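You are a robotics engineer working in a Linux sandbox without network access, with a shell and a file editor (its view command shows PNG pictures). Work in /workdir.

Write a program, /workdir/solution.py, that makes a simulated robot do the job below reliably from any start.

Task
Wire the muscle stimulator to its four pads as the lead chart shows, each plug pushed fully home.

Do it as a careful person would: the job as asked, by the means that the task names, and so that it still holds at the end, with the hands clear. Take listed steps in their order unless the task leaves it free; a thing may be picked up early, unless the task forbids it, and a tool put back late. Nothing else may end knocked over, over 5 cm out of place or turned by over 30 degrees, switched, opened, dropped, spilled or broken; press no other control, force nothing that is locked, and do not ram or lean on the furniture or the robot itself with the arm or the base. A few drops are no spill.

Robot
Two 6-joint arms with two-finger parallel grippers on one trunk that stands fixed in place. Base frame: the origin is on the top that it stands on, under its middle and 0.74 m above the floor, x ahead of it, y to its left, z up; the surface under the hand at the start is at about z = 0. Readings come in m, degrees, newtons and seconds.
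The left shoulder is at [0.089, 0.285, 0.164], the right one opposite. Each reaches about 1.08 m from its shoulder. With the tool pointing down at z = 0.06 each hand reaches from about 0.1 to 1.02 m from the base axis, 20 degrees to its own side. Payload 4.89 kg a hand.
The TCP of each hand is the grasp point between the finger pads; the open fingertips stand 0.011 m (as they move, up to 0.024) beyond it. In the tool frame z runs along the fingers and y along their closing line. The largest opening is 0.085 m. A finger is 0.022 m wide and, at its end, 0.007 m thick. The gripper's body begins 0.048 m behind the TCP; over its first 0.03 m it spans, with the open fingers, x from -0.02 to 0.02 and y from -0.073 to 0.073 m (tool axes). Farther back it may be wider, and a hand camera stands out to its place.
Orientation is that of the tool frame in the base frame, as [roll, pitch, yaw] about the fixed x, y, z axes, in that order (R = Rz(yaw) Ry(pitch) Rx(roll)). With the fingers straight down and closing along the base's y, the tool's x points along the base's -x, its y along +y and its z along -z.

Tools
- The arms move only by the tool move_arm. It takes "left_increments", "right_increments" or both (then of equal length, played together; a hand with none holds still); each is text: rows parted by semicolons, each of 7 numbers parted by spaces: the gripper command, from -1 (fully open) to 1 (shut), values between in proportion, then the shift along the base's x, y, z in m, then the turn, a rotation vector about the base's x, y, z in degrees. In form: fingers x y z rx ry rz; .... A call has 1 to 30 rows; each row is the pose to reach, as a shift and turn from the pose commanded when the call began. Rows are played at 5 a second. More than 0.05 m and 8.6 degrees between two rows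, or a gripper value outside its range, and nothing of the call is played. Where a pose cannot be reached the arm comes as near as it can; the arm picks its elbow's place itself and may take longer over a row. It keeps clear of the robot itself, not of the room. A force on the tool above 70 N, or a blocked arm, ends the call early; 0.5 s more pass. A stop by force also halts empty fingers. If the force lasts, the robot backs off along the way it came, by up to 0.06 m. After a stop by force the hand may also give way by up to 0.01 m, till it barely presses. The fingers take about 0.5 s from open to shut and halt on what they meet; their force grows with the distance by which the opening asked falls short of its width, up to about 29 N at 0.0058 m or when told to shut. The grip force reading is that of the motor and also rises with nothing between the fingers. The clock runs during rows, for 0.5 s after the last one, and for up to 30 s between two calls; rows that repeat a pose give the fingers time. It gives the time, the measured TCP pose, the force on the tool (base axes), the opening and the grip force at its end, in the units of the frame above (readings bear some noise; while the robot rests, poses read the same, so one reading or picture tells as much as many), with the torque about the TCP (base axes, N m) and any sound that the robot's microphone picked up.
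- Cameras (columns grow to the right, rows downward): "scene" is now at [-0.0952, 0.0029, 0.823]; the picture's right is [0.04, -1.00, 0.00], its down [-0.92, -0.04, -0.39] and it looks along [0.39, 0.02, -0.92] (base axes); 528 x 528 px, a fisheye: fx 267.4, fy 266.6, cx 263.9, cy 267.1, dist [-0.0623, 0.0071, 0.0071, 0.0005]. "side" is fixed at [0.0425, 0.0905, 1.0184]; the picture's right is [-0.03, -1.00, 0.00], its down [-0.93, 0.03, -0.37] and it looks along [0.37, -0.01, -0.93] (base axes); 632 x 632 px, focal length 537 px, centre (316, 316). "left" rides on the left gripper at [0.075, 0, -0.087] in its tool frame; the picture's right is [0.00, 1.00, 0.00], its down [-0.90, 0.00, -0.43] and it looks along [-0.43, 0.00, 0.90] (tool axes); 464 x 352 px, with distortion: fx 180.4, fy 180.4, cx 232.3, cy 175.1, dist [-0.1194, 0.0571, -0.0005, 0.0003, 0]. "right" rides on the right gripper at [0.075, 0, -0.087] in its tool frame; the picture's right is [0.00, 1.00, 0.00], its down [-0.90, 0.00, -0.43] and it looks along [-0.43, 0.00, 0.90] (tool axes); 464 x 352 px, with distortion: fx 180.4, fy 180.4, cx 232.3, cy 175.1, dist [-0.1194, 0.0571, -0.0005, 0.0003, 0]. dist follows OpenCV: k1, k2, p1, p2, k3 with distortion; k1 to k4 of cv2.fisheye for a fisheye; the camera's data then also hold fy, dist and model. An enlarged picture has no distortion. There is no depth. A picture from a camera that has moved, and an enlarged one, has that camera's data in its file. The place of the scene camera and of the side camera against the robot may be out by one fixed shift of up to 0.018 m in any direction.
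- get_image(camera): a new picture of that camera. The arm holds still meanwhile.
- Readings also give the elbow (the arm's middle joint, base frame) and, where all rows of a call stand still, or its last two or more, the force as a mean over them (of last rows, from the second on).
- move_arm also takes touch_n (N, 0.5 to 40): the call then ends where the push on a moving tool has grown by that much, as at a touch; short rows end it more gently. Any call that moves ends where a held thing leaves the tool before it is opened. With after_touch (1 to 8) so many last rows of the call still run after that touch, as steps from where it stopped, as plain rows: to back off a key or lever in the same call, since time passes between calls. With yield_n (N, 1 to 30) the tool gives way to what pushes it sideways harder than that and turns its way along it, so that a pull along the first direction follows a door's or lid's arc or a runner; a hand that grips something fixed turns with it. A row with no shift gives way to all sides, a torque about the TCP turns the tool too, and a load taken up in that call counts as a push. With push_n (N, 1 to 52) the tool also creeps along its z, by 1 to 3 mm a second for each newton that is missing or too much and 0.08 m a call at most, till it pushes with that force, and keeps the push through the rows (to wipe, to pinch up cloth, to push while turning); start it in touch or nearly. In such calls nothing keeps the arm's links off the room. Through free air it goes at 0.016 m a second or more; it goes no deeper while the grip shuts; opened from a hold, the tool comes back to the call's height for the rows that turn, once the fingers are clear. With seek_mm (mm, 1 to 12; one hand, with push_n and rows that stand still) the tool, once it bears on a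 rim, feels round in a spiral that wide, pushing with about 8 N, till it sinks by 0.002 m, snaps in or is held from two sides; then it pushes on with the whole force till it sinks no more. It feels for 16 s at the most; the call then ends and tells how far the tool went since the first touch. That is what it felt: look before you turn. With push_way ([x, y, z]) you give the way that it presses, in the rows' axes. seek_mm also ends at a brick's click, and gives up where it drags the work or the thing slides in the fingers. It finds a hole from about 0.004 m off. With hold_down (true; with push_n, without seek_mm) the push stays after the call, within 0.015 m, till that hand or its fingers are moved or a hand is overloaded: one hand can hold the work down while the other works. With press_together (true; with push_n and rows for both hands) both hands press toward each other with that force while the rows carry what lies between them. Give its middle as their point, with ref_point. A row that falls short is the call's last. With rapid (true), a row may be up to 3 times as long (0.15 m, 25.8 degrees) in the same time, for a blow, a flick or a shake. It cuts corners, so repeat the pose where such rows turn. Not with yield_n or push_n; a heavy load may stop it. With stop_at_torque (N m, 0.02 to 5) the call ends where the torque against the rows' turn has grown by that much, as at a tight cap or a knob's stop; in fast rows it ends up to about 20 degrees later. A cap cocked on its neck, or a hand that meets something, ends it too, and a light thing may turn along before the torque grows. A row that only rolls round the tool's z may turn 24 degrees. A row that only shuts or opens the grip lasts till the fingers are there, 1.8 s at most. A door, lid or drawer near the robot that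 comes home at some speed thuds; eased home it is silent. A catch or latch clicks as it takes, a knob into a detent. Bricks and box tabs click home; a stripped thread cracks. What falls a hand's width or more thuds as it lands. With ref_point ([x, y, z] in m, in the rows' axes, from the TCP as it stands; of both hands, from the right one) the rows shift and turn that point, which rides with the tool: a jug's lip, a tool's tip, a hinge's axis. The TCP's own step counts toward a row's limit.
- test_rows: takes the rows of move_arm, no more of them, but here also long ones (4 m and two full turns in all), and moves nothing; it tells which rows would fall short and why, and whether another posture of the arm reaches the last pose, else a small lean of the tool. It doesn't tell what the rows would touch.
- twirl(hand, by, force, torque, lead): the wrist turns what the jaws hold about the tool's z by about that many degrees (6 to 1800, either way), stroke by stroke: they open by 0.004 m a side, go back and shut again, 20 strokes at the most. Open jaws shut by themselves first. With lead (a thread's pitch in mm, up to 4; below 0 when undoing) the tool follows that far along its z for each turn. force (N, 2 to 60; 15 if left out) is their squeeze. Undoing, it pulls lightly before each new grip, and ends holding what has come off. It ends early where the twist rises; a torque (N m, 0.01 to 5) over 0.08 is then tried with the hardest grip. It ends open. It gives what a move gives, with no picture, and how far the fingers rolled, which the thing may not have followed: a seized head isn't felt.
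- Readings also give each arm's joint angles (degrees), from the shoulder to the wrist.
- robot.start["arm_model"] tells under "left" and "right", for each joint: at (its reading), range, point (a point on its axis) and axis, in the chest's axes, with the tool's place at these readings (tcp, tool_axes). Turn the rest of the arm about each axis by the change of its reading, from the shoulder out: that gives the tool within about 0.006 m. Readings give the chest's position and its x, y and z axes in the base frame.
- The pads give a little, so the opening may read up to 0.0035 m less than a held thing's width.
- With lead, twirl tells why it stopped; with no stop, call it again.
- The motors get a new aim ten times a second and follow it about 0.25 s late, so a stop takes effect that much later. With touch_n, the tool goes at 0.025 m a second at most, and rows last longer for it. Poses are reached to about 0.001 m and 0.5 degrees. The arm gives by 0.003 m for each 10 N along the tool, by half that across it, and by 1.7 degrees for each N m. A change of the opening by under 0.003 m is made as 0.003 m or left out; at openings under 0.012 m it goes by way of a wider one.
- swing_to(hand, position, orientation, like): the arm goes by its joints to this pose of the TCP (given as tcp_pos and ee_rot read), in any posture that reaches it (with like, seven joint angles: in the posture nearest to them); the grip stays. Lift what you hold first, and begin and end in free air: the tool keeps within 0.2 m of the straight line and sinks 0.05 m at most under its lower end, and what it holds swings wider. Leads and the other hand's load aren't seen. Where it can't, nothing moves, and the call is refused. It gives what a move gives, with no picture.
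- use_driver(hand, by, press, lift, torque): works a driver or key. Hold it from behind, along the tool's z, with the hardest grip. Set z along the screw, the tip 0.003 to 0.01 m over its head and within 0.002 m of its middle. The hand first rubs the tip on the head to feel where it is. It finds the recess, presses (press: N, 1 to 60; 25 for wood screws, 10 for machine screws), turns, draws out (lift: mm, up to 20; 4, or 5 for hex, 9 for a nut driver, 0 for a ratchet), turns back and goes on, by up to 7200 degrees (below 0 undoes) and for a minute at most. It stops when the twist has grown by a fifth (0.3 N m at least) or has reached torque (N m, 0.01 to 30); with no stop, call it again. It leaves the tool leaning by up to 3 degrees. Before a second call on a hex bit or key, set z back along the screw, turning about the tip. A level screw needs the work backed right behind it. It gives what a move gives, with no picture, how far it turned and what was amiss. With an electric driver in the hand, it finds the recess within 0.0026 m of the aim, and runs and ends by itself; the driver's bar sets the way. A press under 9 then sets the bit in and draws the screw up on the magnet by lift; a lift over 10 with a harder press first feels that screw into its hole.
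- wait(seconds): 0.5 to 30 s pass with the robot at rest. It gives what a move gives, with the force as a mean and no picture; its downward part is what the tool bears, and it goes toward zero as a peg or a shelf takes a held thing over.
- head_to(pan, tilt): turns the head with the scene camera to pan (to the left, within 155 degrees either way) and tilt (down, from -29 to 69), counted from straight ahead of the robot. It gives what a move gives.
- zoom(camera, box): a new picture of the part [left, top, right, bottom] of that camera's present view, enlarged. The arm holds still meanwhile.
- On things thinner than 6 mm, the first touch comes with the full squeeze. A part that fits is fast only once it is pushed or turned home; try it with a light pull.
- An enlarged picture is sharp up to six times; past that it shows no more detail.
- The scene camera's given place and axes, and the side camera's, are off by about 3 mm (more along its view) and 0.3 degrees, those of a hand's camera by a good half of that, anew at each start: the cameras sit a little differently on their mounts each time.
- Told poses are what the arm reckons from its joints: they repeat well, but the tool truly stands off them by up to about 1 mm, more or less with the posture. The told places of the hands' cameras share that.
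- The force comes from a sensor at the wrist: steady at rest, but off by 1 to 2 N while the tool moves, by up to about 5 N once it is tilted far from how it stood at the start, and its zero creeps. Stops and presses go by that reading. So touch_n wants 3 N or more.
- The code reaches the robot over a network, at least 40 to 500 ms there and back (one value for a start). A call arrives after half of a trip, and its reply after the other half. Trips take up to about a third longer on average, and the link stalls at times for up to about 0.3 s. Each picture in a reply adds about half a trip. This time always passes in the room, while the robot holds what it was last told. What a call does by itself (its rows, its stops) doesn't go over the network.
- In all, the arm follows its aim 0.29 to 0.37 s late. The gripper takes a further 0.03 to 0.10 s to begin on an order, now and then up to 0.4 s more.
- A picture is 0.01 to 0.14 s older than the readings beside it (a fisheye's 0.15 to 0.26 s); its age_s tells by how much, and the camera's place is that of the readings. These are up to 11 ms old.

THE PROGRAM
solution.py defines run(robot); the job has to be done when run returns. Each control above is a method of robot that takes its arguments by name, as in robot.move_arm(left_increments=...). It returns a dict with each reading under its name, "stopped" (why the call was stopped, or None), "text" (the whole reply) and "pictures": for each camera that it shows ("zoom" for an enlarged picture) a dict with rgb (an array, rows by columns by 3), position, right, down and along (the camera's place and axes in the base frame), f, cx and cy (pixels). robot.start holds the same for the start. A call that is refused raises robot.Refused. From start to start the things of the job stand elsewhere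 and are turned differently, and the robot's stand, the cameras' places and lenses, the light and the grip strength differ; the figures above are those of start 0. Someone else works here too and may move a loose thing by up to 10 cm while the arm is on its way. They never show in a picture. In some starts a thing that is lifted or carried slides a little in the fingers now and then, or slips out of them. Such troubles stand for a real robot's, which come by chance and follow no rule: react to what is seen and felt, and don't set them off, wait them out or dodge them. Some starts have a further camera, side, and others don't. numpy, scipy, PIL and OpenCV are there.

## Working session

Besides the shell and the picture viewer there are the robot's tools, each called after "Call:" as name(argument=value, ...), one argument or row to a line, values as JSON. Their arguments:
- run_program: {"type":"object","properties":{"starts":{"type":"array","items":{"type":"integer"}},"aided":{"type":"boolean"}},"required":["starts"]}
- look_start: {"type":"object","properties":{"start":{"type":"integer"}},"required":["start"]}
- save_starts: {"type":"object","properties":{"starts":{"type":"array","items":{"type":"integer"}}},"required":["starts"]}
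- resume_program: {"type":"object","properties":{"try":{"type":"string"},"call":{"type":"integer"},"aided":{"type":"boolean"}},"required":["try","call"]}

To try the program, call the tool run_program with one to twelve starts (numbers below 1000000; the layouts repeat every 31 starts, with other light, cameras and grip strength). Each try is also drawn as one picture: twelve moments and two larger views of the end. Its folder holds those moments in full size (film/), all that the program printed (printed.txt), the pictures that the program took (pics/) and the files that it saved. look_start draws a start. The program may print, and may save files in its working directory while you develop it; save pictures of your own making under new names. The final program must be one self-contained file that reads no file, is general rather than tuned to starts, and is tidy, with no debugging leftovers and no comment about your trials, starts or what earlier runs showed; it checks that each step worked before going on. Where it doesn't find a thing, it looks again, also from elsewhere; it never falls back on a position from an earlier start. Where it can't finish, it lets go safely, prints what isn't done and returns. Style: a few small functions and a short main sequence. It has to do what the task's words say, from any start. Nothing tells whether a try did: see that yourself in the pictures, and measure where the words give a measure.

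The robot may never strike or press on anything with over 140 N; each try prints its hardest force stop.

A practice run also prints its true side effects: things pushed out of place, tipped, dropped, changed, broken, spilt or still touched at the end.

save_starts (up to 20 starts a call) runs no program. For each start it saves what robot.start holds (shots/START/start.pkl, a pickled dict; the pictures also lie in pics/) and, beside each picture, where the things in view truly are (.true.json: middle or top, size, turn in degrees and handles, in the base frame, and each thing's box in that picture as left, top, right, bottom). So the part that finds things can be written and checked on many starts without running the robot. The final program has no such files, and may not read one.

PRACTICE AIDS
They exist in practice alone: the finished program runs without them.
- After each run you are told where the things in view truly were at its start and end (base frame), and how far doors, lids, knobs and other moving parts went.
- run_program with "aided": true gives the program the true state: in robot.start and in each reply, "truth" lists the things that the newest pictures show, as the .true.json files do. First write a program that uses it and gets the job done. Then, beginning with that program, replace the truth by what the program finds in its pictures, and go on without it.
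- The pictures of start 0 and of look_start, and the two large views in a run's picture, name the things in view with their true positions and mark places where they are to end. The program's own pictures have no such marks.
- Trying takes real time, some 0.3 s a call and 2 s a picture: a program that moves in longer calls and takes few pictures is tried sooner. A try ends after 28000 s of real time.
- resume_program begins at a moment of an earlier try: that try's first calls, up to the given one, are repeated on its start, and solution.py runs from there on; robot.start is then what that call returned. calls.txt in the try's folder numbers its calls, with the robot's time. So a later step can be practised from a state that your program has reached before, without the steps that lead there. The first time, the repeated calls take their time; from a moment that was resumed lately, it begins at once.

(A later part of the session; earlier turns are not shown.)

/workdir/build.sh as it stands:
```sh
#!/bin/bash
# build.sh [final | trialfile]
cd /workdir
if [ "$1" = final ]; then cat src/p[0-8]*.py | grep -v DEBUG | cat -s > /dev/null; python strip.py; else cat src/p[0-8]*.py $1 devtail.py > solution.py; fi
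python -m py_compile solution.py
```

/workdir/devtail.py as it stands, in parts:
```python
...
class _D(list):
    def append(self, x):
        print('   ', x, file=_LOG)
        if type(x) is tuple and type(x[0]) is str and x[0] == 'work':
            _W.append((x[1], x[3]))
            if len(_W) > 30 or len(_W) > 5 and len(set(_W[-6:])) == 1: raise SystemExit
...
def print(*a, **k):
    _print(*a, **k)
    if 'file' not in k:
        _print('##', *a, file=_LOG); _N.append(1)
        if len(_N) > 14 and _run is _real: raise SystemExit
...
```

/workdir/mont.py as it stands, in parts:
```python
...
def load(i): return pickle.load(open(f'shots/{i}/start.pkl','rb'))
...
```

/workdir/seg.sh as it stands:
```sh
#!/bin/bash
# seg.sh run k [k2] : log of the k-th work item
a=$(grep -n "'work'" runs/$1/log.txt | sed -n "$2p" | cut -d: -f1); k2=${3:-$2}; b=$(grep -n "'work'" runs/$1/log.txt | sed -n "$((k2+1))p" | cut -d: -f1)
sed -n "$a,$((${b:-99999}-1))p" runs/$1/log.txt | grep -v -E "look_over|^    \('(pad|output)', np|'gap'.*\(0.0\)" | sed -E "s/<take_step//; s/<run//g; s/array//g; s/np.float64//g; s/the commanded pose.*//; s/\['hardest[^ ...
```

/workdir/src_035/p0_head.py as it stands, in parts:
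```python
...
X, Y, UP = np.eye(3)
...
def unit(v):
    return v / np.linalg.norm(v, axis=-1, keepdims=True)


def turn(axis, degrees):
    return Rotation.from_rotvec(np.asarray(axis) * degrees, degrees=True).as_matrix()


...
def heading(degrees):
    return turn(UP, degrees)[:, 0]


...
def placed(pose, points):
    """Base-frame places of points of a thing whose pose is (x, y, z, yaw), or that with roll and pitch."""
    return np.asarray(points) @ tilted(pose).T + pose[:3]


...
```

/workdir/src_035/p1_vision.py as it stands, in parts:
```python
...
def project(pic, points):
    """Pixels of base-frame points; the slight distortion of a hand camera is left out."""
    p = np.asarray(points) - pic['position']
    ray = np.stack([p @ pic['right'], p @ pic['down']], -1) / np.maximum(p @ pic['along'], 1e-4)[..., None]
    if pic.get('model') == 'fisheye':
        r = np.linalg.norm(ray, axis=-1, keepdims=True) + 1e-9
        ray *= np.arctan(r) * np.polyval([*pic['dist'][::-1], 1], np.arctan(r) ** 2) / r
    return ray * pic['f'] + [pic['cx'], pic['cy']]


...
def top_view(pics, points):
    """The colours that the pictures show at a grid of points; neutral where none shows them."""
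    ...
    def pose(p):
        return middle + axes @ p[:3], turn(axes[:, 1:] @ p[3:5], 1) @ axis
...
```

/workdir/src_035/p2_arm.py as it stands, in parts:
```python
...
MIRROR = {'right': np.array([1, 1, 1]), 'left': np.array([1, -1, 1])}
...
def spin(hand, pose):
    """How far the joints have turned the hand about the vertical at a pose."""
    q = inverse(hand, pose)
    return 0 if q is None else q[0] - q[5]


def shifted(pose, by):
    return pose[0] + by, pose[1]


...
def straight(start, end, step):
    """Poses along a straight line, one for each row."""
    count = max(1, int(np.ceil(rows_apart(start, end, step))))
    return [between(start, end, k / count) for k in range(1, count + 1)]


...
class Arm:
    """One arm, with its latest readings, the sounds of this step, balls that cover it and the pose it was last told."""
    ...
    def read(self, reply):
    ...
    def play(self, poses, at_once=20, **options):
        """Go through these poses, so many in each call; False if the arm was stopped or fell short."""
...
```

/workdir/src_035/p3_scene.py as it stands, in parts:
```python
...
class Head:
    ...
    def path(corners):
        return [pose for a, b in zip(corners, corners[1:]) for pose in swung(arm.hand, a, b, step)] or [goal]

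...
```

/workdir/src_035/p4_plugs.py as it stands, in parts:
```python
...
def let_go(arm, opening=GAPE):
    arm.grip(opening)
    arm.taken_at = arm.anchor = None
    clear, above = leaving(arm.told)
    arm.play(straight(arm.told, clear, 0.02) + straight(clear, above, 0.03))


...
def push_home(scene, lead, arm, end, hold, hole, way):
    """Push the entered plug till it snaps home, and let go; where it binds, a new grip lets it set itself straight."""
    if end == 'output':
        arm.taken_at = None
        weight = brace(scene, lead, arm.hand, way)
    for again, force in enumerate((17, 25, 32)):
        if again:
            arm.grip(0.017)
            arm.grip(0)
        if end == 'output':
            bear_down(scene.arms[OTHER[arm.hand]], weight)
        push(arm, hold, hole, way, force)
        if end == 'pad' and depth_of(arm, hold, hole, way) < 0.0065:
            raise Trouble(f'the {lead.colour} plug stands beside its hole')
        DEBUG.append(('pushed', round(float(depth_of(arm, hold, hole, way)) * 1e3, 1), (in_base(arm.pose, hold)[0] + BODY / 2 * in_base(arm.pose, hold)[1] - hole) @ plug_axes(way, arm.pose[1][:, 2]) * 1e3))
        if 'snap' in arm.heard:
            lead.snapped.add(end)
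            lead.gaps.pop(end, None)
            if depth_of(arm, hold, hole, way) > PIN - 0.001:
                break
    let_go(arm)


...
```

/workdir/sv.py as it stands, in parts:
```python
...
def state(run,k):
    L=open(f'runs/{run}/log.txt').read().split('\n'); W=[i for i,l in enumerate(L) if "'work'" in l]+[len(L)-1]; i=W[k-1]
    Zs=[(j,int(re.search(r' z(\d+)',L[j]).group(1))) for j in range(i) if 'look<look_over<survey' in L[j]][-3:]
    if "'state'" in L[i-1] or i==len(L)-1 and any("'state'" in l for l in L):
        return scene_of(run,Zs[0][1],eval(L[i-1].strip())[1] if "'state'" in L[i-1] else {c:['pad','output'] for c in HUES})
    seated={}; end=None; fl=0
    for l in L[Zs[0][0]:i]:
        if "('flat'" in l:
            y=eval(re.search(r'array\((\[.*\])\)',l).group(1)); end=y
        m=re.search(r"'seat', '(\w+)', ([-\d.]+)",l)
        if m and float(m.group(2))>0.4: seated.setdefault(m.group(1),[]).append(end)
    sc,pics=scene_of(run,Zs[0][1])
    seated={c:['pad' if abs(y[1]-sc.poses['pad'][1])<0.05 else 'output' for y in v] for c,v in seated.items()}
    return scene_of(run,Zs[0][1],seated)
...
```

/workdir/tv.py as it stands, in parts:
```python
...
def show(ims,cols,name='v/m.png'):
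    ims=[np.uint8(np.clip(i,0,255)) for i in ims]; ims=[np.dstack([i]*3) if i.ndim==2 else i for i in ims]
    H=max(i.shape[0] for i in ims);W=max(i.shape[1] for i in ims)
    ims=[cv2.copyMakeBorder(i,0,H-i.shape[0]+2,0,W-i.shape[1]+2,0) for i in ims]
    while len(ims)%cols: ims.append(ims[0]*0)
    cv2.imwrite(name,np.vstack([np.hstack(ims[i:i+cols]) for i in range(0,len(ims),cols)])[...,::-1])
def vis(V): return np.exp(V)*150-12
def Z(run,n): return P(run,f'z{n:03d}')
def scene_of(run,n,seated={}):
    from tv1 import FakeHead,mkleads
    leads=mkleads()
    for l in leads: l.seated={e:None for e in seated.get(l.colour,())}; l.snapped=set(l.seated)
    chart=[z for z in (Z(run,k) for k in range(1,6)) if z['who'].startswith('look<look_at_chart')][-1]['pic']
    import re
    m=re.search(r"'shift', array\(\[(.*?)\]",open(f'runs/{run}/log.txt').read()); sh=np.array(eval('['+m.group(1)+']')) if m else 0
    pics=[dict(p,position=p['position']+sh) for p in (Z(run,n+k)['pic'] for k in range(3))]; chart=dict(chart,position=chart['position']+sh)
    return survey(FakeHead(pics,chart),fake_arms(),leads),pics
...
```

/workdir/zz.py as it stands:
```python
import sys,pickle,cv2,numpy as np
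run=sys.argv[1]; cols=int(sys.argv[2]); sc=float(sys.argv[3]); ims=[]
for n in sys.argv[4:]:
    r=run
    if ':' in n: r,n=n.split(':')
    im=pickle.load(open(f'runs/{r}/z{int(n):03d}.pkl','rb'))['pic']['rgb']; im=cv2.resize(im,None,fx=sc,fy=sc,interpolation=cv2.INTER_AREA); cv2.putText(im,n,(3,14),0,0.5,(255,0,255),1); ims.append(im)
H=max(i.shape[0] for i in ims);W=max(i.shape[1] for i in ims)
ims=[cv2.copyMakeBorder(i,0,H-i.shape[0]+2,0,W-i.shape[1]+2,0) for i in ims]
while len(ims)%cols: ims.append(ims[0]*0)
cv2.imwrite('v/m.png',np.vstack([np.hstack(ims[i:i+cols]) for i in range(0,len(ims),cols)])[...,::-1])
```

View /workdir/v/m.png

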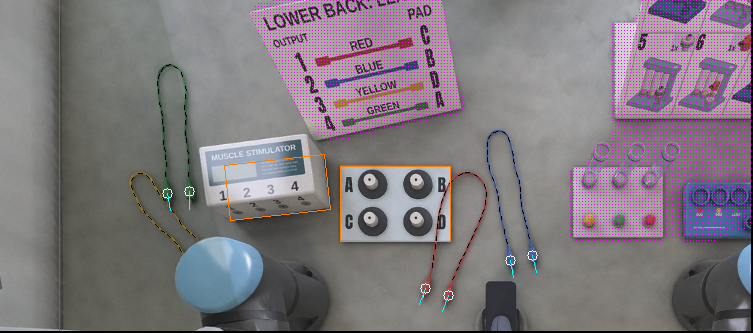

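```bash
cd /workdir; cat > q.py <<'E'
from tv import *
import sys,glob,os
for run in sys.argv[1:]:
  print(run); last={}
  for f in sorted(glob.glob(f'runs/{run}/z*.pkl')):
    z=pickle.load(open(f,'rb'))
    for t in z['truth'] or []:
        if 'plug' in t['name'] or 'lead' in t['name'] and 'chart' not in t['name'] or 'tube' in t['name']: continue
        v=np.r_[t['centre'],t['yaw']/500]
        if t['name'] not in last or np.abs(v-last[t['name']]).max()>0.0035: print('  ',os.path.basename(f),z['who'][5:],t['name'],t['centre'],t['yaw'],t['tilt']); last[t['name']]=v
E
python q.py 035_start20 035_start14 035_start12 035_start4
```

```text
035_start20
   z009.pkl carry<calibrate pad board [0.253, 0.209, 0.014] -90.0 0
   z009.pkl carry<calibrate muscle stimulator [0.286, 0.446, 0.037] -83.0 0
   z009.pkl carry<calibrate lead chart [0.473, 0.238, 0.089] -78.0 0
   z017.pkl sight<pinch pad board [0.275, 0.214, 0.014] -89.0 0
   z017.pkl sight<pinch yellow ball [0.215, -0.175, 0.017] 180.0 0
   z018.pkl pinch<move_lead muscle stimulator [0.3, 0.448, 0.037] -82.0 0
   z022.pkl sight<pick_plug green ball [0.215, -0.235, 0.017] 180.0 0
   z037.pkl sight<pick_plug peg drainer [0.255, -0.235, 0.01] -90.0 0
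   z040.pkl carry<plug_in pad board [0.278, 0.218, 0.014] -90.0 0
   z071.pkl sight<pinch leaflet [0.831, 0.02, 0.133] 90.0 0
   z112.pkl carry<push_again muscle stimulator [0.305, 0.448, 0.037] -80.0 0
035_start14
   z009.pkl carry<calibrate pad board [0.272, 0.195, 0.014] -87.0 0
   z009.pkl carry<calibrate lead chart [0.487, 0.278, 0.089] -83.0 0
   z009.pkl carry<calibrate muscle stimulator [0.332, 0.441, 0.038] -88.0 0
   z014.pkl sight<pinch yellow ball [0.265, -0.175, 0.017] 180.0 0
   z028.pkl sight<pinch muscle stimulator [0.346, 0.439, 0.037] -85.0 0
   z044.pkl sight<pick_plug peg drainer [0.305, -0.235, 0.01] -90.0 0
   z044.pkl sight<pick_plug green ball [0.265, -0.235, 0.017] 180.0 0
   z064.pkl carry<push_again muscle stimulator [0.357, 0.44, 0.037] -91.0 0
   z070.pkl carry<push_again muscle stimulator [0.367, 0.442, 0.037] -97.0 0
   z070.pkl carry<push_again lead chart [0.494, 0.276, 0.089] -86.0 0
   z095.pkl carry<push_again muscle stimulator [0.376, 0.439, 0.037] -93.0 0
   z095.pkl carry<push_again lead chart [0.5, 0.275, 0.089] -88.0 0
   z121.pkl sight<pinch leaflet [0.881, 0.02, 0.133] 90.0 0
035_start12
   z009.pkl carry<calibrate pad board [0.322, 0.209, 0.014] -95.0 0
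   z009.pkl carry<calibrate muscle stimulator [0.355, 0.451, 0.037] -86.0 0
   z009.pkl carry<calibrate lead chart [0.594, 0.167, 0.089] -90.0 0
   z014.pkl sight<pick_plug yellow ball [0.265, -0.175, 0.017] 180.0 0
   z014.pkl sight<pick_plug green ball [0.265, -0.235, 0.017] 180.0 0
   z074.pkl sight<pinch leaflet [0.881, 0.02, 0.133] 90.0 0
   z126.pkl sight<pick_plug peg drainer [0.305, -0.235, 0.01] -90.0 0
   z145.pkl carry<push_again muscle stimulator [0.364, 0.454, 0.037] -91.0 0
   z157.pkl carry<push_again muscle stimulator [0.368, 0.456, 0.037] -94.0 0
   z163.pkl carry<push_again muscle stimulator [0.373, 0.457, 0.037] -96.0 0
   z172.pkl sight<pinch muscle stimulator [0.377, 0.458, 0.037] -98.0 0
035_start4
   z009.pkl carry<calibrate pad board [0.179, 0.223, 0.014] -94.0 0
   z009.pkl carry<calibrate muscle stimulator [0.366, 0.416, 0.037] -80.0 0
   z014.pkl sight<pinch lead chart [0.586, 0.17, 0.089] -94.0 0
   z032.pkl sight<pick_plug yellow ball [0.265, -0.225, 0.017] 180.0 0
   z077.pkl sight<pick_plug green ball [0.265, -0.285, 0.017] 180.0 0
   z101.pkl sight<pick_plug peg drainer [0.305, -0.285, 0.01] -90.0 0
```

```bash
cd /workdir; W=170 ./seg.sh 035_start12 2 | grep -v -E "travel<|ease_off|let_go" | head -12;  W=170 ./seg.sh 035_start12 5 | grep -v -E "travel<|ease_off|let_go" | head -12; W=170 ./seg.sh 035_start12 10 13 | grep -E "work|come_down|##|sight"
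```

```text
 ('work', 'red', ['output'], 'plug_in', ([ 0.18 , 0.0085, 0. , 220. ]), ('output', 'left', 7))
52 z024 look<sight<pick_plug left real 110
53 t89 come_down<pick_plug<plug_in l [0.1905 0.0098 0.0465] [-180, -7, -137] F [0.4, -0.4, 0.3] w 0.0264 0.1 
54 t91 come_down<pick_plug<plug_in l [0.1896 0.0095 0.0253] [-180, -7, -137] F [0.0, 0.3, 0.3] w 0.0264 0.1 
55 z025 look<pick_plug<plug_in left real 112
 ('plug', 1.0, ([-1.343 , 1.1544, -4.2253, -0.2745, 0.0287, -0.0031]))
 ('hold', ([ 0.0046, -0. , 0.0243]), ([0.9946, 0. , 0.1041]))
56 t92 grip<take<pick_plug l [0.1896 0.0095 0.0256] [-180, -7, -137] F [-0.1, 0.1, 1.2] w 0.012 39.6 
57 t94 pick_plug<plug_in l [0.1896 0.0092 0.1056] [-180, -7, -137] F [1.0, -0.2, -0.3] w 0.012 39.9 
58 z026 look<check_hold<pick_plug left real 118
 ('plug', 0.26, ([-4.3281, 3.6542, -0.0625, -0.0043, -0.0095, -0.3665]))
## red lead: the red plug is not where it should be
 ('work', 'green', ['pad', 'output'], 'plug_in', ([ 0.147 , 0.2245, 0. , 110. ]), ('pad', 'left', 48))
127 z044 look<sight<pick_plug left real 334
128 t241 come_down<pick_plug<plug_in l [0.1501 0.1978 0.0423] [-180, -48, 113] F [0.5, 0.2, -1.5] w 0.0264 0.2 
129 t243 come_down<pick_plug<plug_in l [0.1478 0.2066 0.0242] [-180, -48, 113] F [0.8, 0.5, -1.5] w 0.0264 0.0 
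130 z045 look<pick_plug<plug_in left real 337
 ('plug', 1.0, ([-1.2786, -0.5028, -3.5853, 0.2145, -0.877 , -0.046 ]))
 ('hold', ([-0.0067, -0. , 0.0251]), ([0.7032, 0. , 0.711 ]))
131 t245 grip<take<pick_plug l [0.1479 0.2065 0.0244] [-180, -48, 113] F [1.7, 0.7, -0.5] w 0.012 39.4 
132 t246 pick_plug<plug_in l [0.1468 0.2065 0.1049] [-180, -48, 113] F [0.7, 0.6, -1.8] w 0.012 39.4 
133 z046 look<check_hold<pick_plug left real 344
 ('plug', 0.21, ([ 0.5086, 1.5619, 0.0048, -0.0055, -0.0008, 0.0201]))
## green lead: the green plug is not where it should be
 ('work', 'blue', ['pad', 'output'], 'plug_in', ([ 0.1725, 0.0445, 0. , 180. ]), ('pad', 'left', 48))
240 z079 look<sight<pick_plug left real 600
241 t463 come_down<pick_plug<plug_in l [0.1948 0.037 0.0425] [180, -48, -180] F [2.8, 0.4, -0.9] w 0.026 0.0 
242 t465 come_down<pick_plug<plug_in l [0.1903 0.0374 0.0331] [180, -48, -180] F [2.1, 0.6, -1.3] w 0.026 0.0 row 5 (left hand): TOUCH; the c
## blue lead: something lies in the way of the fingers
 ('work', 'blue', ['pad', 'output'], 'plug_in', ([ 0.177 , 0.0145, 0. , 180. ]), ('pad', 'right', 42))
250 z083 look<sight<pick_plug right real 617
251 t483 come_down<pick_plug<plug_in r [0.1964 0.0136 0.0438] [-180, -42, -180] F [0.6, -1.2, 0.6] w 0.0264 0.1 
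252 t485 come_down<pick_plug<plug_in r [0.1904 0.0141 0.0281] [180, -42, -180] F [0.9, -2.1, 2.8] w 0.0264 0.1 row 6 (right hand): TOUCH; the 
## blue lead: something lies in the way of the fingers
 ('work', 'blue', ['pad', 'output'], 'plug_in', ([ 0.174 , 0.0445, 0. , 180. ]), ('pad', 'left', 55))
261 z087 look<sight<pick_plug left real 635
262 t504 come_down<pick_plug<plug_in l [0.1973 0.0373 0.0398] [180, -55, 180] F [2.7, 1.2, -1.2] w 0.026 0.1 
263 t506 come_down<pick_plug<plug_in l [0.1888 0.0373 0.0272] [180, -55, 180] F [1.8, 1.0, 1.1] w 0.026 0.1 row 5 (left hand): TOUCH; the c
## blue lead: something lies in the way of the fingers
 ('work', 'blue', ['pad', 'output'], 'plug_in', ([ 0.177, 0.013, 0. , 180. ]), ('pad', 'left', 42))
271 z091 look<sight<pick_plug left real 653
272 t525 come_down<pick_plug<plug_in l [0.1975 0.007 0.0435] [-180, -42, -180] F [2.7, 0.3, -1.6] w 0.026 0.1 
273 t527 come_down<pick_plug<plug_in l [0.1894 0.0067 0.025 ] [-180, -42, -180] F [1.8, 0.2, -0.9] w 0.026 0.0 
```

```bash
cd /workdir; python zz.py 035_start12 3 0.9 25 26 45 46 79 83; cp v/m.png v/a.png; python zz.py 035_start14 2 0.9 34 35
```

```text
(no output)
```

View /workdir/v/a.png

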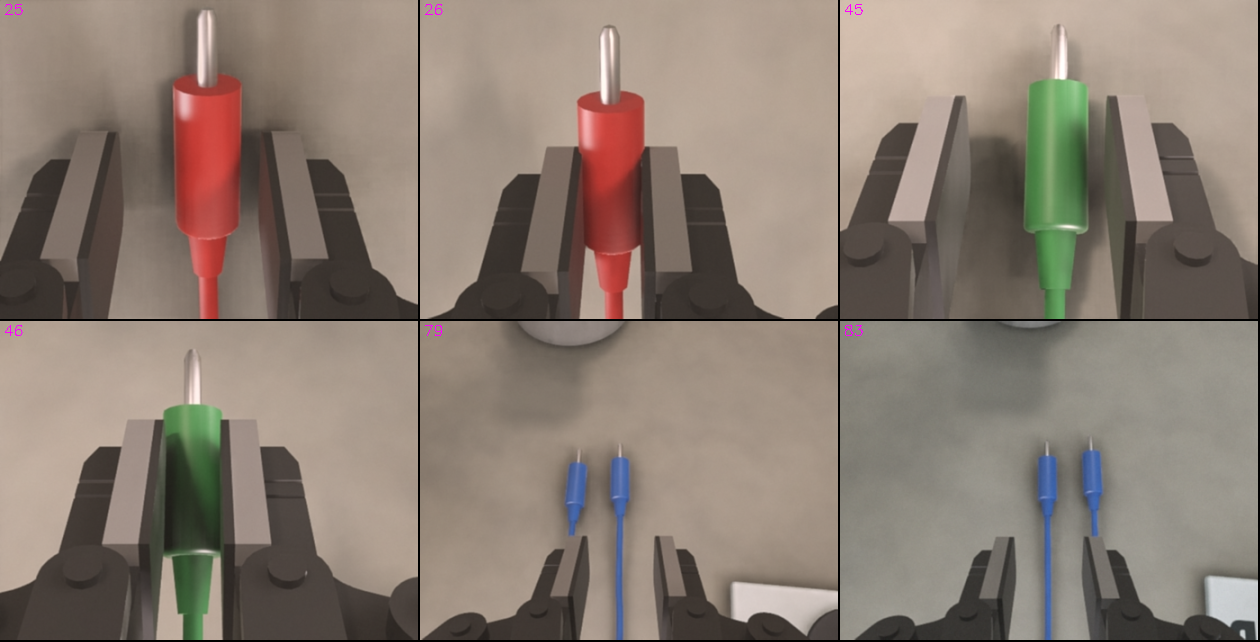

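View /workdir/v/m.png

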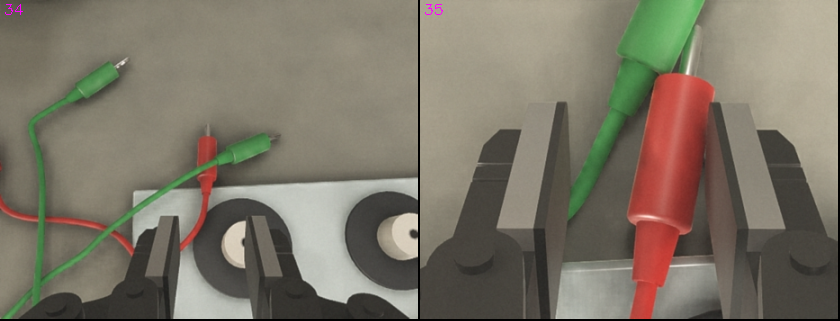

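```bash
cd /workdir; cat > q.py <<'E'
from tv1 import *
import re,os
ims=[]
for d in sorted(sum((glob.glob(f'runs/{a}_*') for a in ('028','029','030','031','032','033','034','035')),[])):
    if not os.path.exists(d+'/log.txt'): continue
    run=d[5:]; L=open(d+'/log.txt').read().split('\n'); W=[i for i,l in enumerate(L) if "'work'" in l]+[len(L)]
    n=0
    m=re.search(r"'shift', array\(\[(.*?)\]",'\n'.join(L)); sh=np.array(eval('['+m.group(1)+']')) if m else 0
    for k,(a,b) in enumerate(zip(W,W[1:])):
        m=re.search(r"'work', '(\w+)', \[(.*?)\], 'plug_in', array\(\[(.*?)\]\), \('output'",L[a])
        if not m or not any("'pushed'" in l for l in L[a:b]): continue
        n+=1
        if n==1: continue
        zs=[int(re.search(r' z(\d+)',L[j]).group(1)) for j in range(a) if 'look<look_over<survey' in L[j]][-3:]
        fl=[l for l in L[a:b] if "('flat'" in l][0]; pose=np.array(eval(re.search(r'array\((\[.*\])\)',fl).group(1)))
        pics=[dict(p,position=p['position']+sh) for p in (Z(run,z)['pic'] for z in zs)]
        v,w=np.meshgrid(np.arange(0.11,-0.13,-0.001),np.arange(0.15,-0.09,-0.001))
        e=unit(placed(pose,[-0.055,0,0.036])-pics[0]['position']); side=heading(pose[3]+90); up=unit(np.cross(e,side)); up*=np.sign(up[2]); side=np.cross(up,e); side*=np.sign(side[1])
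        pts=placed(pose,[-0.055,0,0.036])+v[...,None]*side+(w[...,None]-0.03)*up
        im=np.ascontiguousarray(np.uint8(np.clip(vis(top_view(pics,pts))*1.1,0,255)))[30:200]
        cv2.putText(im,f'{run[:3]}/{run[9:]} {k+1} {m[1]}',(3,12),0,0.42,(255,255,0),1); ims.append(im)
print(len(ims))
show(ims[:30],5,'v/a.png'); show(ims[30:60],5,'v/m.png')
E
python q.py
```

```text
36
```

View /workdir/v/a.png

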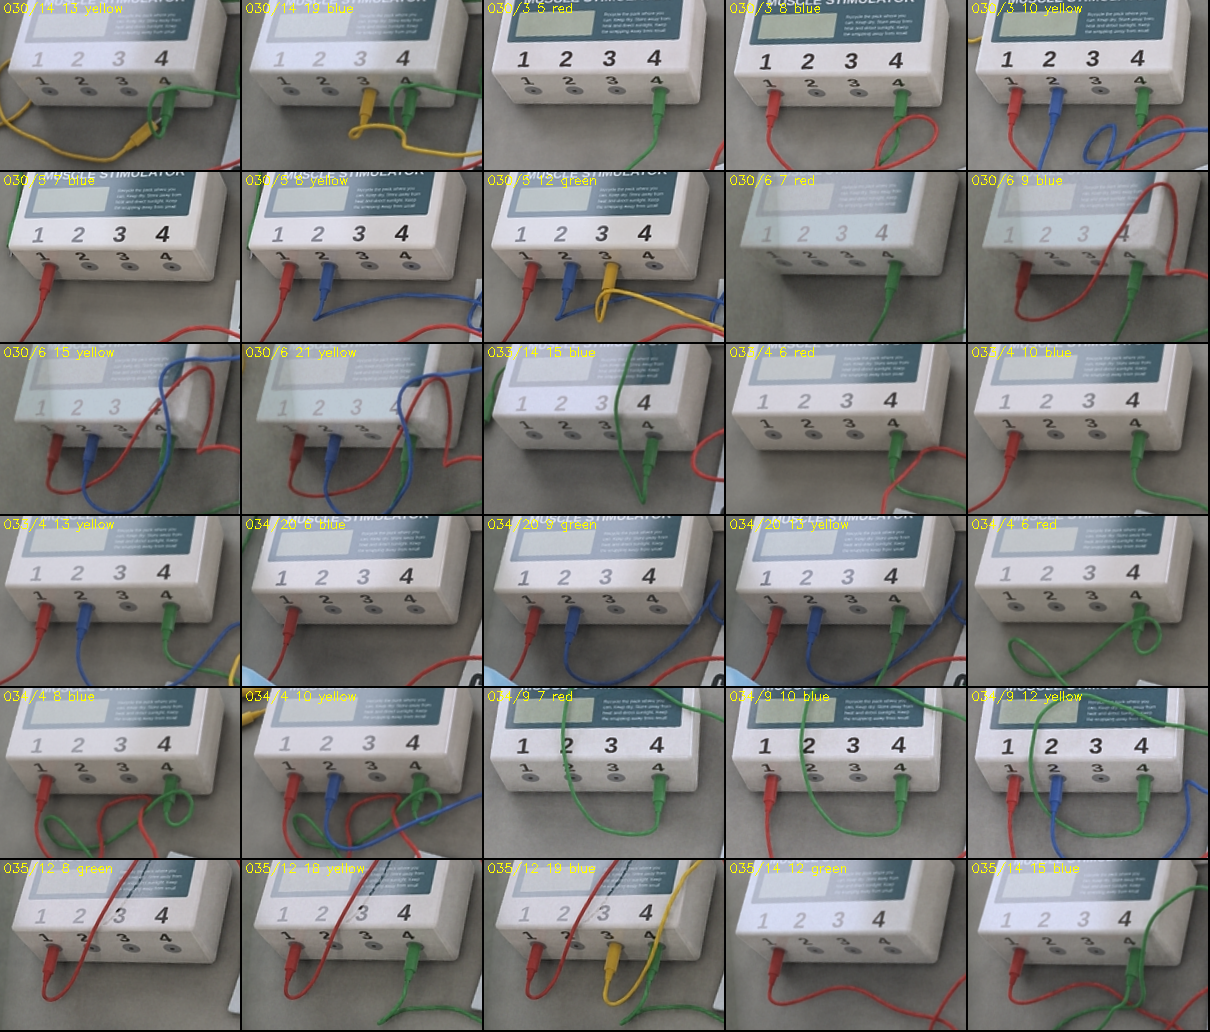

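View /workdir/v/m.png

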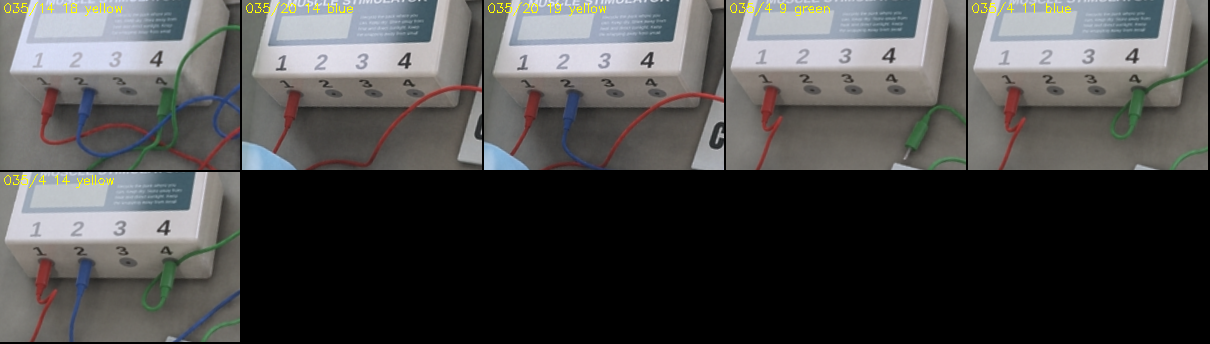

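```bash
cd /workdir; cat > q.py <<'E'
from tv1 import *
import re,os
for d in sorted(sum((glob.glob(f'runs/{a}_*') for a in ('028','029','030','031','032','033','034','035')),[])):
    if not os.path.exists(d+'/log.txt'): continue
    run=d[5:]; L=open(d+'/log.txt').read().split('\n'); W=[i for i,l in enumerate(L) if "'work'" in l]+[len(L)]
    for k,(a,b) in enumerate(zip(W,W[1:])):
        m=re.search(r"'work', '(\w+)', \[(.*?)\], 'plug_in', array\(\[(.*?)\]\), \('output', '(\w+)', (-?\d+)",L[a])
        if not m or not any("'pushed'" in l for l in L[a:b]) or 'pad' in m[2]: continue
        fl=[l for l in L[a:b] if "('flat'" in l][0]; pose=np.array(eval(re.search(r'array\((\[.*\])\)',fl).group(1)))
        P_=[]
        for l in L[a:b]:
            if re.search(r'grip<take<pick_plug|travel<carry|take_aim<plug_in [lr] ',l):
                g=re.search(r' [lr] \[(.*?)\] \[(.*?)\]',l); P_.append((np.array(g[1].split(),float),Rotation.from_euler('xyz',eval(g[2]),degrees=True).as_matrix()))
        sp=[spin(m[4],p) for p in P_]
        print(f'{run[:3]}/{run[9:]:2} {k+1:2} {m[1]:6} {m[4]:5} {m[5]:3} h {eval(m[3])[3]:4.0f} turn {(sp[-1]-sp[0])*MIRROR[m[4]][1]:5.0f} ',' '.join('(%.0f %.0f %.0f)'%tuple((p[0]-placed(pose,[-0.055,0,0]))@turn(UP,pose[3])*100) for p in P_[:-1]))
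E
python q.py
```

```text
030/14 19 blue   left  -12 h  240 turn   120  (-8 -42 2) (-1 -36 24) (-1 -26 37) (4 -14 30) (4 -3 24)
030/3   5 red    left  7   h  270 turn  -277  (-8 -43 3) (-12 -31 25) (-18 -15 37)
030/3   8 blue   right 7   h  280 turn    74  (10 -42 3) (-2 -5 29)
030/5   4 red    left  -12 h  280 turn    80  (-7 -43 2) (-9 -17 37)
030/5   7 blue   left  -12 h  350 turn   371  (6 -51 2) (-1 -24 36) (3 -12 29) (2 -1 22)
030/6   5 green  right -20 h  210 turn   148  (22 -38 2) (3 -34 18)
030/6   7 red    left  16  h  210 turn   144  (-16 -42 3) (3 2 23)
030/6   9 blue   left  7   h  230 turn   122  (-4 -55 3) (5 -26 37)
033/14 15 blue   left  -20 h  220 turn   141  (-6 -44 2) (1 -36 25) (1 -25 36) (5 -13 29) (3 -1 22)
033/20 13 green  right -5  h  250 turn   112  (-6 -45 2) (2 -14 30)
033/4   6 red    right 7   h  310 turn    52  (-8 -32 3) (-5 -1 26)
033/4  10 blue   right 7   h  220 turn   145  (-26 -41 3) (-16 -24 32)
033/4  13 yellow right 7   h  230 turn   136  (-16 -39 3) (-20 -20 36)
034/20  4 red    left  -20 h  160 turn   209  (-9 -31 4) (-2 -19 25) (2 -2 28)
034/20  6 blue   right -5  h  220 turn   146  (-19 -49 2) (-5 -31 31)
034/20  9 green  right -5  h  250 turn   121  (-6 -38 2) (-0 -17 35)
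034/20 13 yellow right -5  h  230 turn   143  (-5 -42 2) (-8 -28 34)
034/4   6 red    right 7   h  300 turn    60  (-2 -33 3) (-7 -3 27)
034/4   8 blue   right 7   h  220 turn   148  (-26 -41 3) (-15 -23 33)
034/9   7 red    right 7   h  190 turn   176  (-12 -40 3) (-7 -24 31)
034/9  10 blue   right 7   h  230 turn   139  (-9 -45 3) (-3 -31 36)
035/12  3 red    left  -5  h  220 turn   140  (-14 -44 3) (6 -1 19)
035/12  8 green  right 7   h  200 turn   154  (-15 -31 2) (2 -21 32)
035/12 18 yellow left  -12 h  240 turn   126  (-16 -53 3) (-6 -41 28) (-3 -28 38) (2 -18 31) (4 -9 24)
035/12 19 blue   left  -5  h  200 turn   163  (-13 -48 3) (2 -37 29) (7 -23 35) (8 -10 28) (3 1 22)
035/14  8 red    left  -5  h  230 turn   127  (-12 -47 2) (-3 -10 19)
035/14 12 green  right -5  h  140 turn   219  (-13 -42 3) (-5 -27 26) (2 -11 22)
035/14 15 blue   left  -5  h  240 turn   120  (-4 -45 2) (2 -37 25) (1 -27 37) (6 -14 30) (4 -3 23)
035/14 18 yellow left  -5  h  230 turn   124  (-4 -43 2) (-2 -37 26) (-5 -28 37) (1 -18 30) (3 -7 23)
035/20  5 red    left  -20 h  290 turn    75  (15 -49 3) (1 -18 38)
035/20 14 blue   right -20 h  310 turn    55  (21 -49 3) (4 -13 29)
035/20 19 yellow right 7   h  310 turn    43  (1 -41 2) (0 -14 24)
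035/4   3 red    right 7   h  300 turn    64  (-11 -32 3) (-7 -2 27)
035/4   9 green  right -12 h  170 turn   196  (-3 -8 3) (0 -6 17)
035/4  11 blue   right 7   h  220 turn   149  (-27 -40 3) (-16 -23 33)
035/4  14 yellow right 7   h  280 turn    83  (-5 -47 3) (-11 -11 32)
```

```bash
cd /workdir; cat > q.py <<'E'
from tv1 import *
import re,os
ims=[]
for d in sorted(sum((glob.glob(f'runs/{a}_*') for a in ('030','033','034','035')),[])):
    if not os.path.exists(d+'/log.txt'): continue
    run=d[5:]; L=open(d+'/log.txt').read().split('\n'); W=[i for i,l in enumerate(L) if "'work'" in l]+[len(L)]
    n=0
    m=re.search(r"'shift', array\(\[(.*?)\]",'\n'.join(L)); sh=np.array(eval('['+m.group(1)+']')) if m else 0
    for k,(a,b) in enumerate(zip(W,W[1:])):
        m=re.search(r"'work', '(\w+)', \[(.*?)\], 'plug_in', array\(\[(.*?)\]\), \('pad'",L[a])
        if not m or not any("'pushed'" in l for l in L[a:b]): continue
        n+=1
        if n==1: continue
        zs=[int(re.search(r' z(\d+)',L[j]).group(1)) for j in range(a) if 'look<look_over<survey' in L[j]][-3:]
        fl=[l for l in L[a:b] if "('flat'" in l][0]; pose=np.array(eval(re.search(r'array\((\[.*\])\)',fl).group(1)))
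        pics=[dict(p,position=p['position']+sh) for p in (Z(run,z)['pic'] for z in zs)]
        v,w=np.meshgrid(np.arange(0.13,-0.13,-0.00125),np.arange(0.13,-0.11,-0.00125))
        pts=placed(pose,np.dstack([w,v,0*v+0.028]))
        im=np.ascontiguousarray(np.uint8(np.clip(vis(top_view(pics,pts))*1.1,0,255)))
        sheds=sum('look<cord_in_gap' in l for l in L[a:b])
        cv2.putText(im,f"{run[:3]}/{run[9:]} {k+1} {m[1][0]} {dict(r='C',b='B',g='A',y='D')[m[1][0]]} looks {sheds}",(3,12),0,0.42,(255,255,0),1); ims.append(im)
print(len(ims))
show(ims[:36],6,'v/m.png')
E
python q.py
```

```text
39
```

View /workdir/v/m.png

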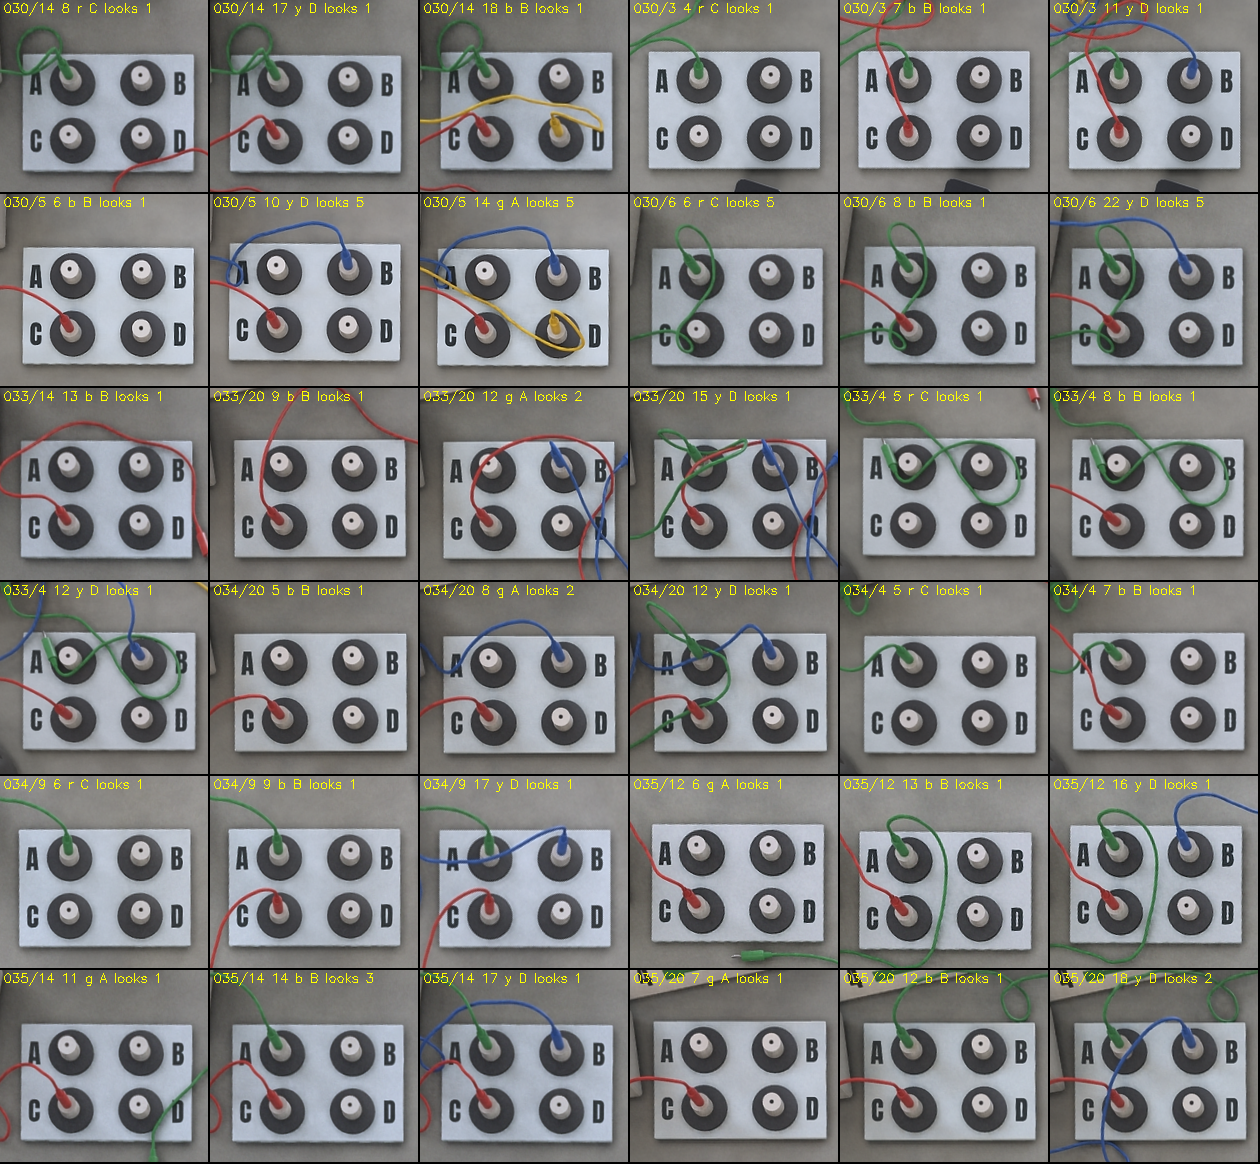

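```bash
cd /workdir; cat > t13.py <<'E'

def trial(robot):
    arms = {h: Arm(robot, h) for h in MIRROR}
    arm = arms['left']; arm.opening = 0
    way = heading(5)
    print(arm.pose[0], arm.force, arms['right'].force)
    arm.play([shifted(arm.told, 0.018 * way)])
    print(arm.pose[0], arm.force, arm.heard)
    arm.play([shifted(arm.pose, -0.0005 * way)])
    print(arm.pose[0], arm.force, arm.heard)
    let_go(arm)
    robot.get_image(camera='scene')
E
./build.sh t13.py; sed -n 204,208p runs/035_start14/calls.txt
```

```text
204 479.1 s move_arm
205 480.8 s move_arm
206 483.9 s move_arm
207 487.0 s move_arm
208 489.1 s move_arm
```

Call:
resume_program(
  try="035_start14",
  call=206,
  aided=true,
)

```text
start 14: the program ran to its end; ended at 490 s after 5 calls; force stops 0; side effects: stim unit is still touched; picture: runs/036_start14/film.png
truly, at the start (base frame, m): red lead middle [0.239, 0.173, 0.013]; red plug middle [0.121, 0.124, 0.006], turned -58.0 degrees; red plug middle [0.146, 0.085, 0.006], turned -58.0 degrees; blue lead middle [0.401, -0.006, 0.002]; blue plug middle [0.253, -0.025, 0.006], turned -74.0 degrees; blue plug middle [0.266, -0.069, 0.006], turned -74.0 degrees; yellow lead middle [0.278, 0.602, 0.002]; yellow plug middle [0.151, 0.68, 0.006], turned -113.0 degrees; yellow plug middle [0.133, 0.637, 0.006], turned -113.0 degrees; green lead middle [0.289, 0.464, 0.002]; green plug middle [0.185, 0.571, 0.006], turned -127.0 degrees; green plug middle [0.158, 0.535, 0.006], turned -127.0 degrees; lead chart middle [0.487, 0.278, 0.089], turned -83.0 degrees; clear tube middle [0.345, -0.175, 0.064], turned 180.0 degrees; pad board middle [0.272, 0.195, 0.014], turned -87.0 degrees; muscle stimulator middle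 [0.332, 0.441, 0.038], turned -88.0 degrees
truly, at the end (base frame, m): red lead middle [0.232, 0.347, 0.029]; red plug middle [0.278, 0.502, 0.036], turned 92.0 degrees; red plug middle [0.233, 0.238, 0.04], turned -5.0 degrees; blue lead middle [0.401, -0.006, 0.002]; blue plug middle [0.253, -0.025, 0.006], turned -74.0 degrees; blue plug middle [0.266, -0.069, 0.006], turned -74.0 degrees; yellow lead middle [0.581, -0.016, 0.003]; yellow plug middle [0.488, -0.098, 0.006], turned 100.0 degrees; green lead middle [0.259, 0.029, 0.012]; green plug middle [0.124, 0.053, 0.006], turned -167.0 degrees; muscle stimulator middle [0.352, 0.439, 0.037], turned -88.0 degrees; lead chart middle [0.488, 0.278, 0.089], turned -83.0 degrees; pad board middle [0.272, 0.195, 0.014], turned -87.0 degrees
[0.2538 0.5041 0.0527] [-2.8 -0.6 -1.4] [-13.8   3.2  44.9]
[0.2685 0.5091 0.0527] [-15.5  12.9  -0.6] 
[0.2686 0.5092 0.0527] [-1.9  1.7 -1. ]
```

```bash
cd /workdir; cat > t13.py <<'E'

def trial(robot):
    arms = {h: Arm(robot, h) for h in MIRROR}
    arm, other = arms['left'], arms['right']; arm.opening = 0; other.opening = 0.012
    way = heading(5)
    for _ in range(3):
        by = (other.force * [1, 1, 0] - 12 * way) * 0.0003
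        other.play([shifted(other.told, by * k / 2) for k in (1, 2, 2, 2)], push_n=50, push_way=[0, 0, -1], hold_down=True)
        print(by, other.pose[0], other.force)
    arm.play(straight(arm.told, shifted(arm.told, 0.018 * way), 0.0016), touch_n=17)
    print(arm.pose[0], arm.force, arm.heard)
    let_go(arm)
    robot.get_image(camera='scene')
E
./build.sh t13.py
```

```text
(no output)
```

Call:
resume_program(
  try="035_start14",
  call=206,
  aided=true,
)

```text
start 14: the program ran to its end; ended at 497 s after 7 calls; force stops 0; side effects: stim unit is still touched; picture: runs/037_start14/film.png
truly, at the start (base frame, m): red lead middle [0.239, 0.173, 0.013]; red plug middle [0.121, 0.124, 0.006], turned -58.0 degrees; red plug middle [0.146, 0.085, 0.006], turned -58.0 degrees; blue lead middle [0.401, -0.006, 0.002]; blue plug middle [0.253, -0.025, 0.006], turned -74.0 degrees; blue plug middle [0.266, -0.069, 0.006], turned -74.0 degrees; yellow lead middle [0.278, 0.602, 0.002]; yellow plug middle [0.151, 0.68, 0.006], turned -113.0 degrees; yellow plug middle [0.133, 0.637, 0.006], turned -113.0 degrees; green lead middle [0.289, 0.464, 0.002]; green plug middle [0.185, 0.571, 0.006], turned -127.0 degrees; green plug middle [0.158, 0.535, 0.006], turned -127.0 degrees; lead chart middle [0.487, 0.278, 0.089], turned -83.0 degrees; clear tube middle [0.345, -0.175, 0.064], turned 180.0 degrees; pad board middle [0.272, 0.195, 0.014], turned -87.0 degrees; muscle stimulator middle [0.332, 0.441, 0.038], turned -88.0 degrees
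truly, at the end (base frame, m): red lead middle [0.231, 0.343, 0.028]; red plug middle [0.275, 0.497, 0.036], turned 95.0 degrees; red plug middle [0.233, 0.238, 0.04], turned -5.0 degrees; blue lead middle [0.401, -0.006, 0.002]; blue plug middle [0.253, -0.025, 0.006], turned -74.0 degrees; blue plug middle [0.266, -0.069, 0.006], turned -74.0 degrees; yellow lead middle [0.581, -0.016, 0.003]; yellow plug middle [0.488, -0.098, 0.006], turned 100.0 degrees; yellow plug middle [0.488, -0.142, 0.007], turned 146.0 degrees; green lead middle [0.259, 0.029, 0.012]; green plug middle [0.124, 0.053, 0.006], turned -167.0 degrees; green plug middle [0.163, 0.128, 0.007], turned 88.0 degrees; muscle stimulator middle [0.347, 0.437, 0.037], turned -85.0 degrees; lead chart middle [0.487, 0.278, 0.089], turned -83.0 degrees; pad board middle [0.272, 0.195, 0.014], turned -87.0 degrees
[-0.0077  0.0006  0.    ] [0.3619 0.3426 0.0925] [ 2.2  6.5 50. ]
[-0.0029  0.0016  0.    ] [0.3616 0.3429 0.0926] [ 9.1  0.5 48.6]
[-0.0009 -0.0002  0.    ] [0.3615 0.3429 0.0925] [11.3  1.3 50.5]
[0.2649 0.5051 0.0525] [-0.2  2.7  0.2]  snap
```

```bash
cd /workdir; python sv.py 035_start20 8 9 10 11 20 035_start12:7 14 15 17; grep -E "landing" runs/035_start20/log.txt runs/035_start12/log.txt | sed -E "s/array//g; s/np.float64//g; s/ +/ /g" | cut -c10-200
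```

```text
start20/log.txt: ('landing', 'right', ([ 0.1395, 0.1405, 0. , 170. ]), (0, 0), (0.03706593224052058), (([ 0.14, 0.06, 0. , -15. ]), 180))
start20/log.txt: ('landing', 'right', ([ 0.1815, 0.124 , 0. , 140. ]), (20, 20), 0, (([ 0.465, -0.065, 0. , 90. ]), 180))
start20/log.txt: ('landing', 'left', ([ 0.5085, 0.6835, 0. , 170. ]), (0, 0), (0.2396679094372641), (([ 0.14, 0.06, 0. , -15. ]), -90))
start20/log.txt: ('landing', 'right', ([ 0.2205, 0.0265, 0. , 40. ]), (0, 0), (0.03423834292657713), (([ 0.54, -0.04, 0. , 135. ]), 90))
start20/log.txt: ('landing', 'left', ([ 0.5295, 0.025 , 0. , 20. ]), (0, 0), 0, (([ 0.465, -0.04 , 0. , 165. ]), 180))
start20/log.txt: ('landing', 'right', ([0.366 , 0.0265, 0. , 0. ]), (0, 0), (0.23061969104486557), (([ 0.19, 0.01, 0. , -15. ]), -90))
start20/log.txt: ('landing', 'right', ([ 0.2805, 0.049 , 0. , 220. ]), (0, 0), 0, (([ 0.54, -0.04, 0. , 135. ]), 180))
start20/log.txt: ('landing', 'left', ([ 0.294, 0.694, 0. , 30. ]), (0, 0), (0.15185601733220846), (([ 0.19, 0.01, 0. , -15. ]), -90))
start20/log.txt: ('landing', 'right', ([ 0.4935, 0.0145, 0. , 10. ]), (160, 20), 0, (([ 0.44 , -0.065, 0. , 105. ]), 0))
start12/log.txt: ('landing', 'left', ([ 0.4815, 0.622 , 0. , 60. ]), (0, 0), 0.25, (([ 0.165, 0.235, 0. , -90. ]), -90))
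start12/log.txt: ('landing', 'left', ([ 0.228 , 0.1975, 0. , 120. ]), (20, 20), 0, (([ 0.14, 0.11, 0. , 30. ]), 180))
start12/log.txt: ('landing', 'left', ([ 0.603, -0.023, 0. , 90. ]), (180, -20), 0.25, (([0.165, 0.035, 0. , 0. ]), -90))
start12/log.txt: ('landing', 'right', ([0.219 , 0.0505, 0. , 0. ]), (0, 0), (0.03501798049682745), (([ 0.165, -0.04 , 0. , 30. ]), 0))
start12/log.txt: ('landing', 'left', ([ 0.486, 0.793, 0. , 30. ]), (180, 0), (0.22990997216868675), (([ 0.14, 0.06, 0. , -15. ]), -90))
start12/log.txt: ('landing', 'right', ([ 0.2025, 0.004 , 0. , 190. ]), (-20, 20), 0, (([ 0.14 , -0.115, 0. , 60. ]), 180))
start12/log.txt: ('landing', 'left', ([ 0.282, 0.499, 0. , 90. ]), (20, -20), (0.17668729471456895), (([ 0.44 , -0.065, 0. , 90. ]), 90))
start12/log.txt: ('landing', 'left', ([ 0.282, 0.499, 0. , 90. ]), (20, -20), (0.17644073933407906), (([ 0.44 , -0.065, 0. , 90. ]), 90))
start12/log.txt: ('landing', 'left', ([ 0.282, 0.499, 0. , 90. ]), (20, -20), (0.17668057683753052), (([ 0.44 , -0.065, 0. , 90. ]), 90))
start12/log.txt: ('landing', 'left', ([ 0.282, 0.499, 0. , 90. ]), (20, -20), (0.17696154733120406), (([ 0.44 , -0.065, 0. , 90. ]), 90))
start12/log.txt: ('landing', 'left', ([ 0.282 , 0.5005, 0. , 90. ]), (20, -20), (0.17599524304774022), (([ 0.44 , -0.065, 0. , 90. ]), 90))
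start12/log.txt: ('landing', 'left', ([ 0.282, 0.499, 0. , 90. ]), (20, -20), (0.17668057683753052), (([ 0.44 , -0.065, 0. , 90. ]), 90))
```

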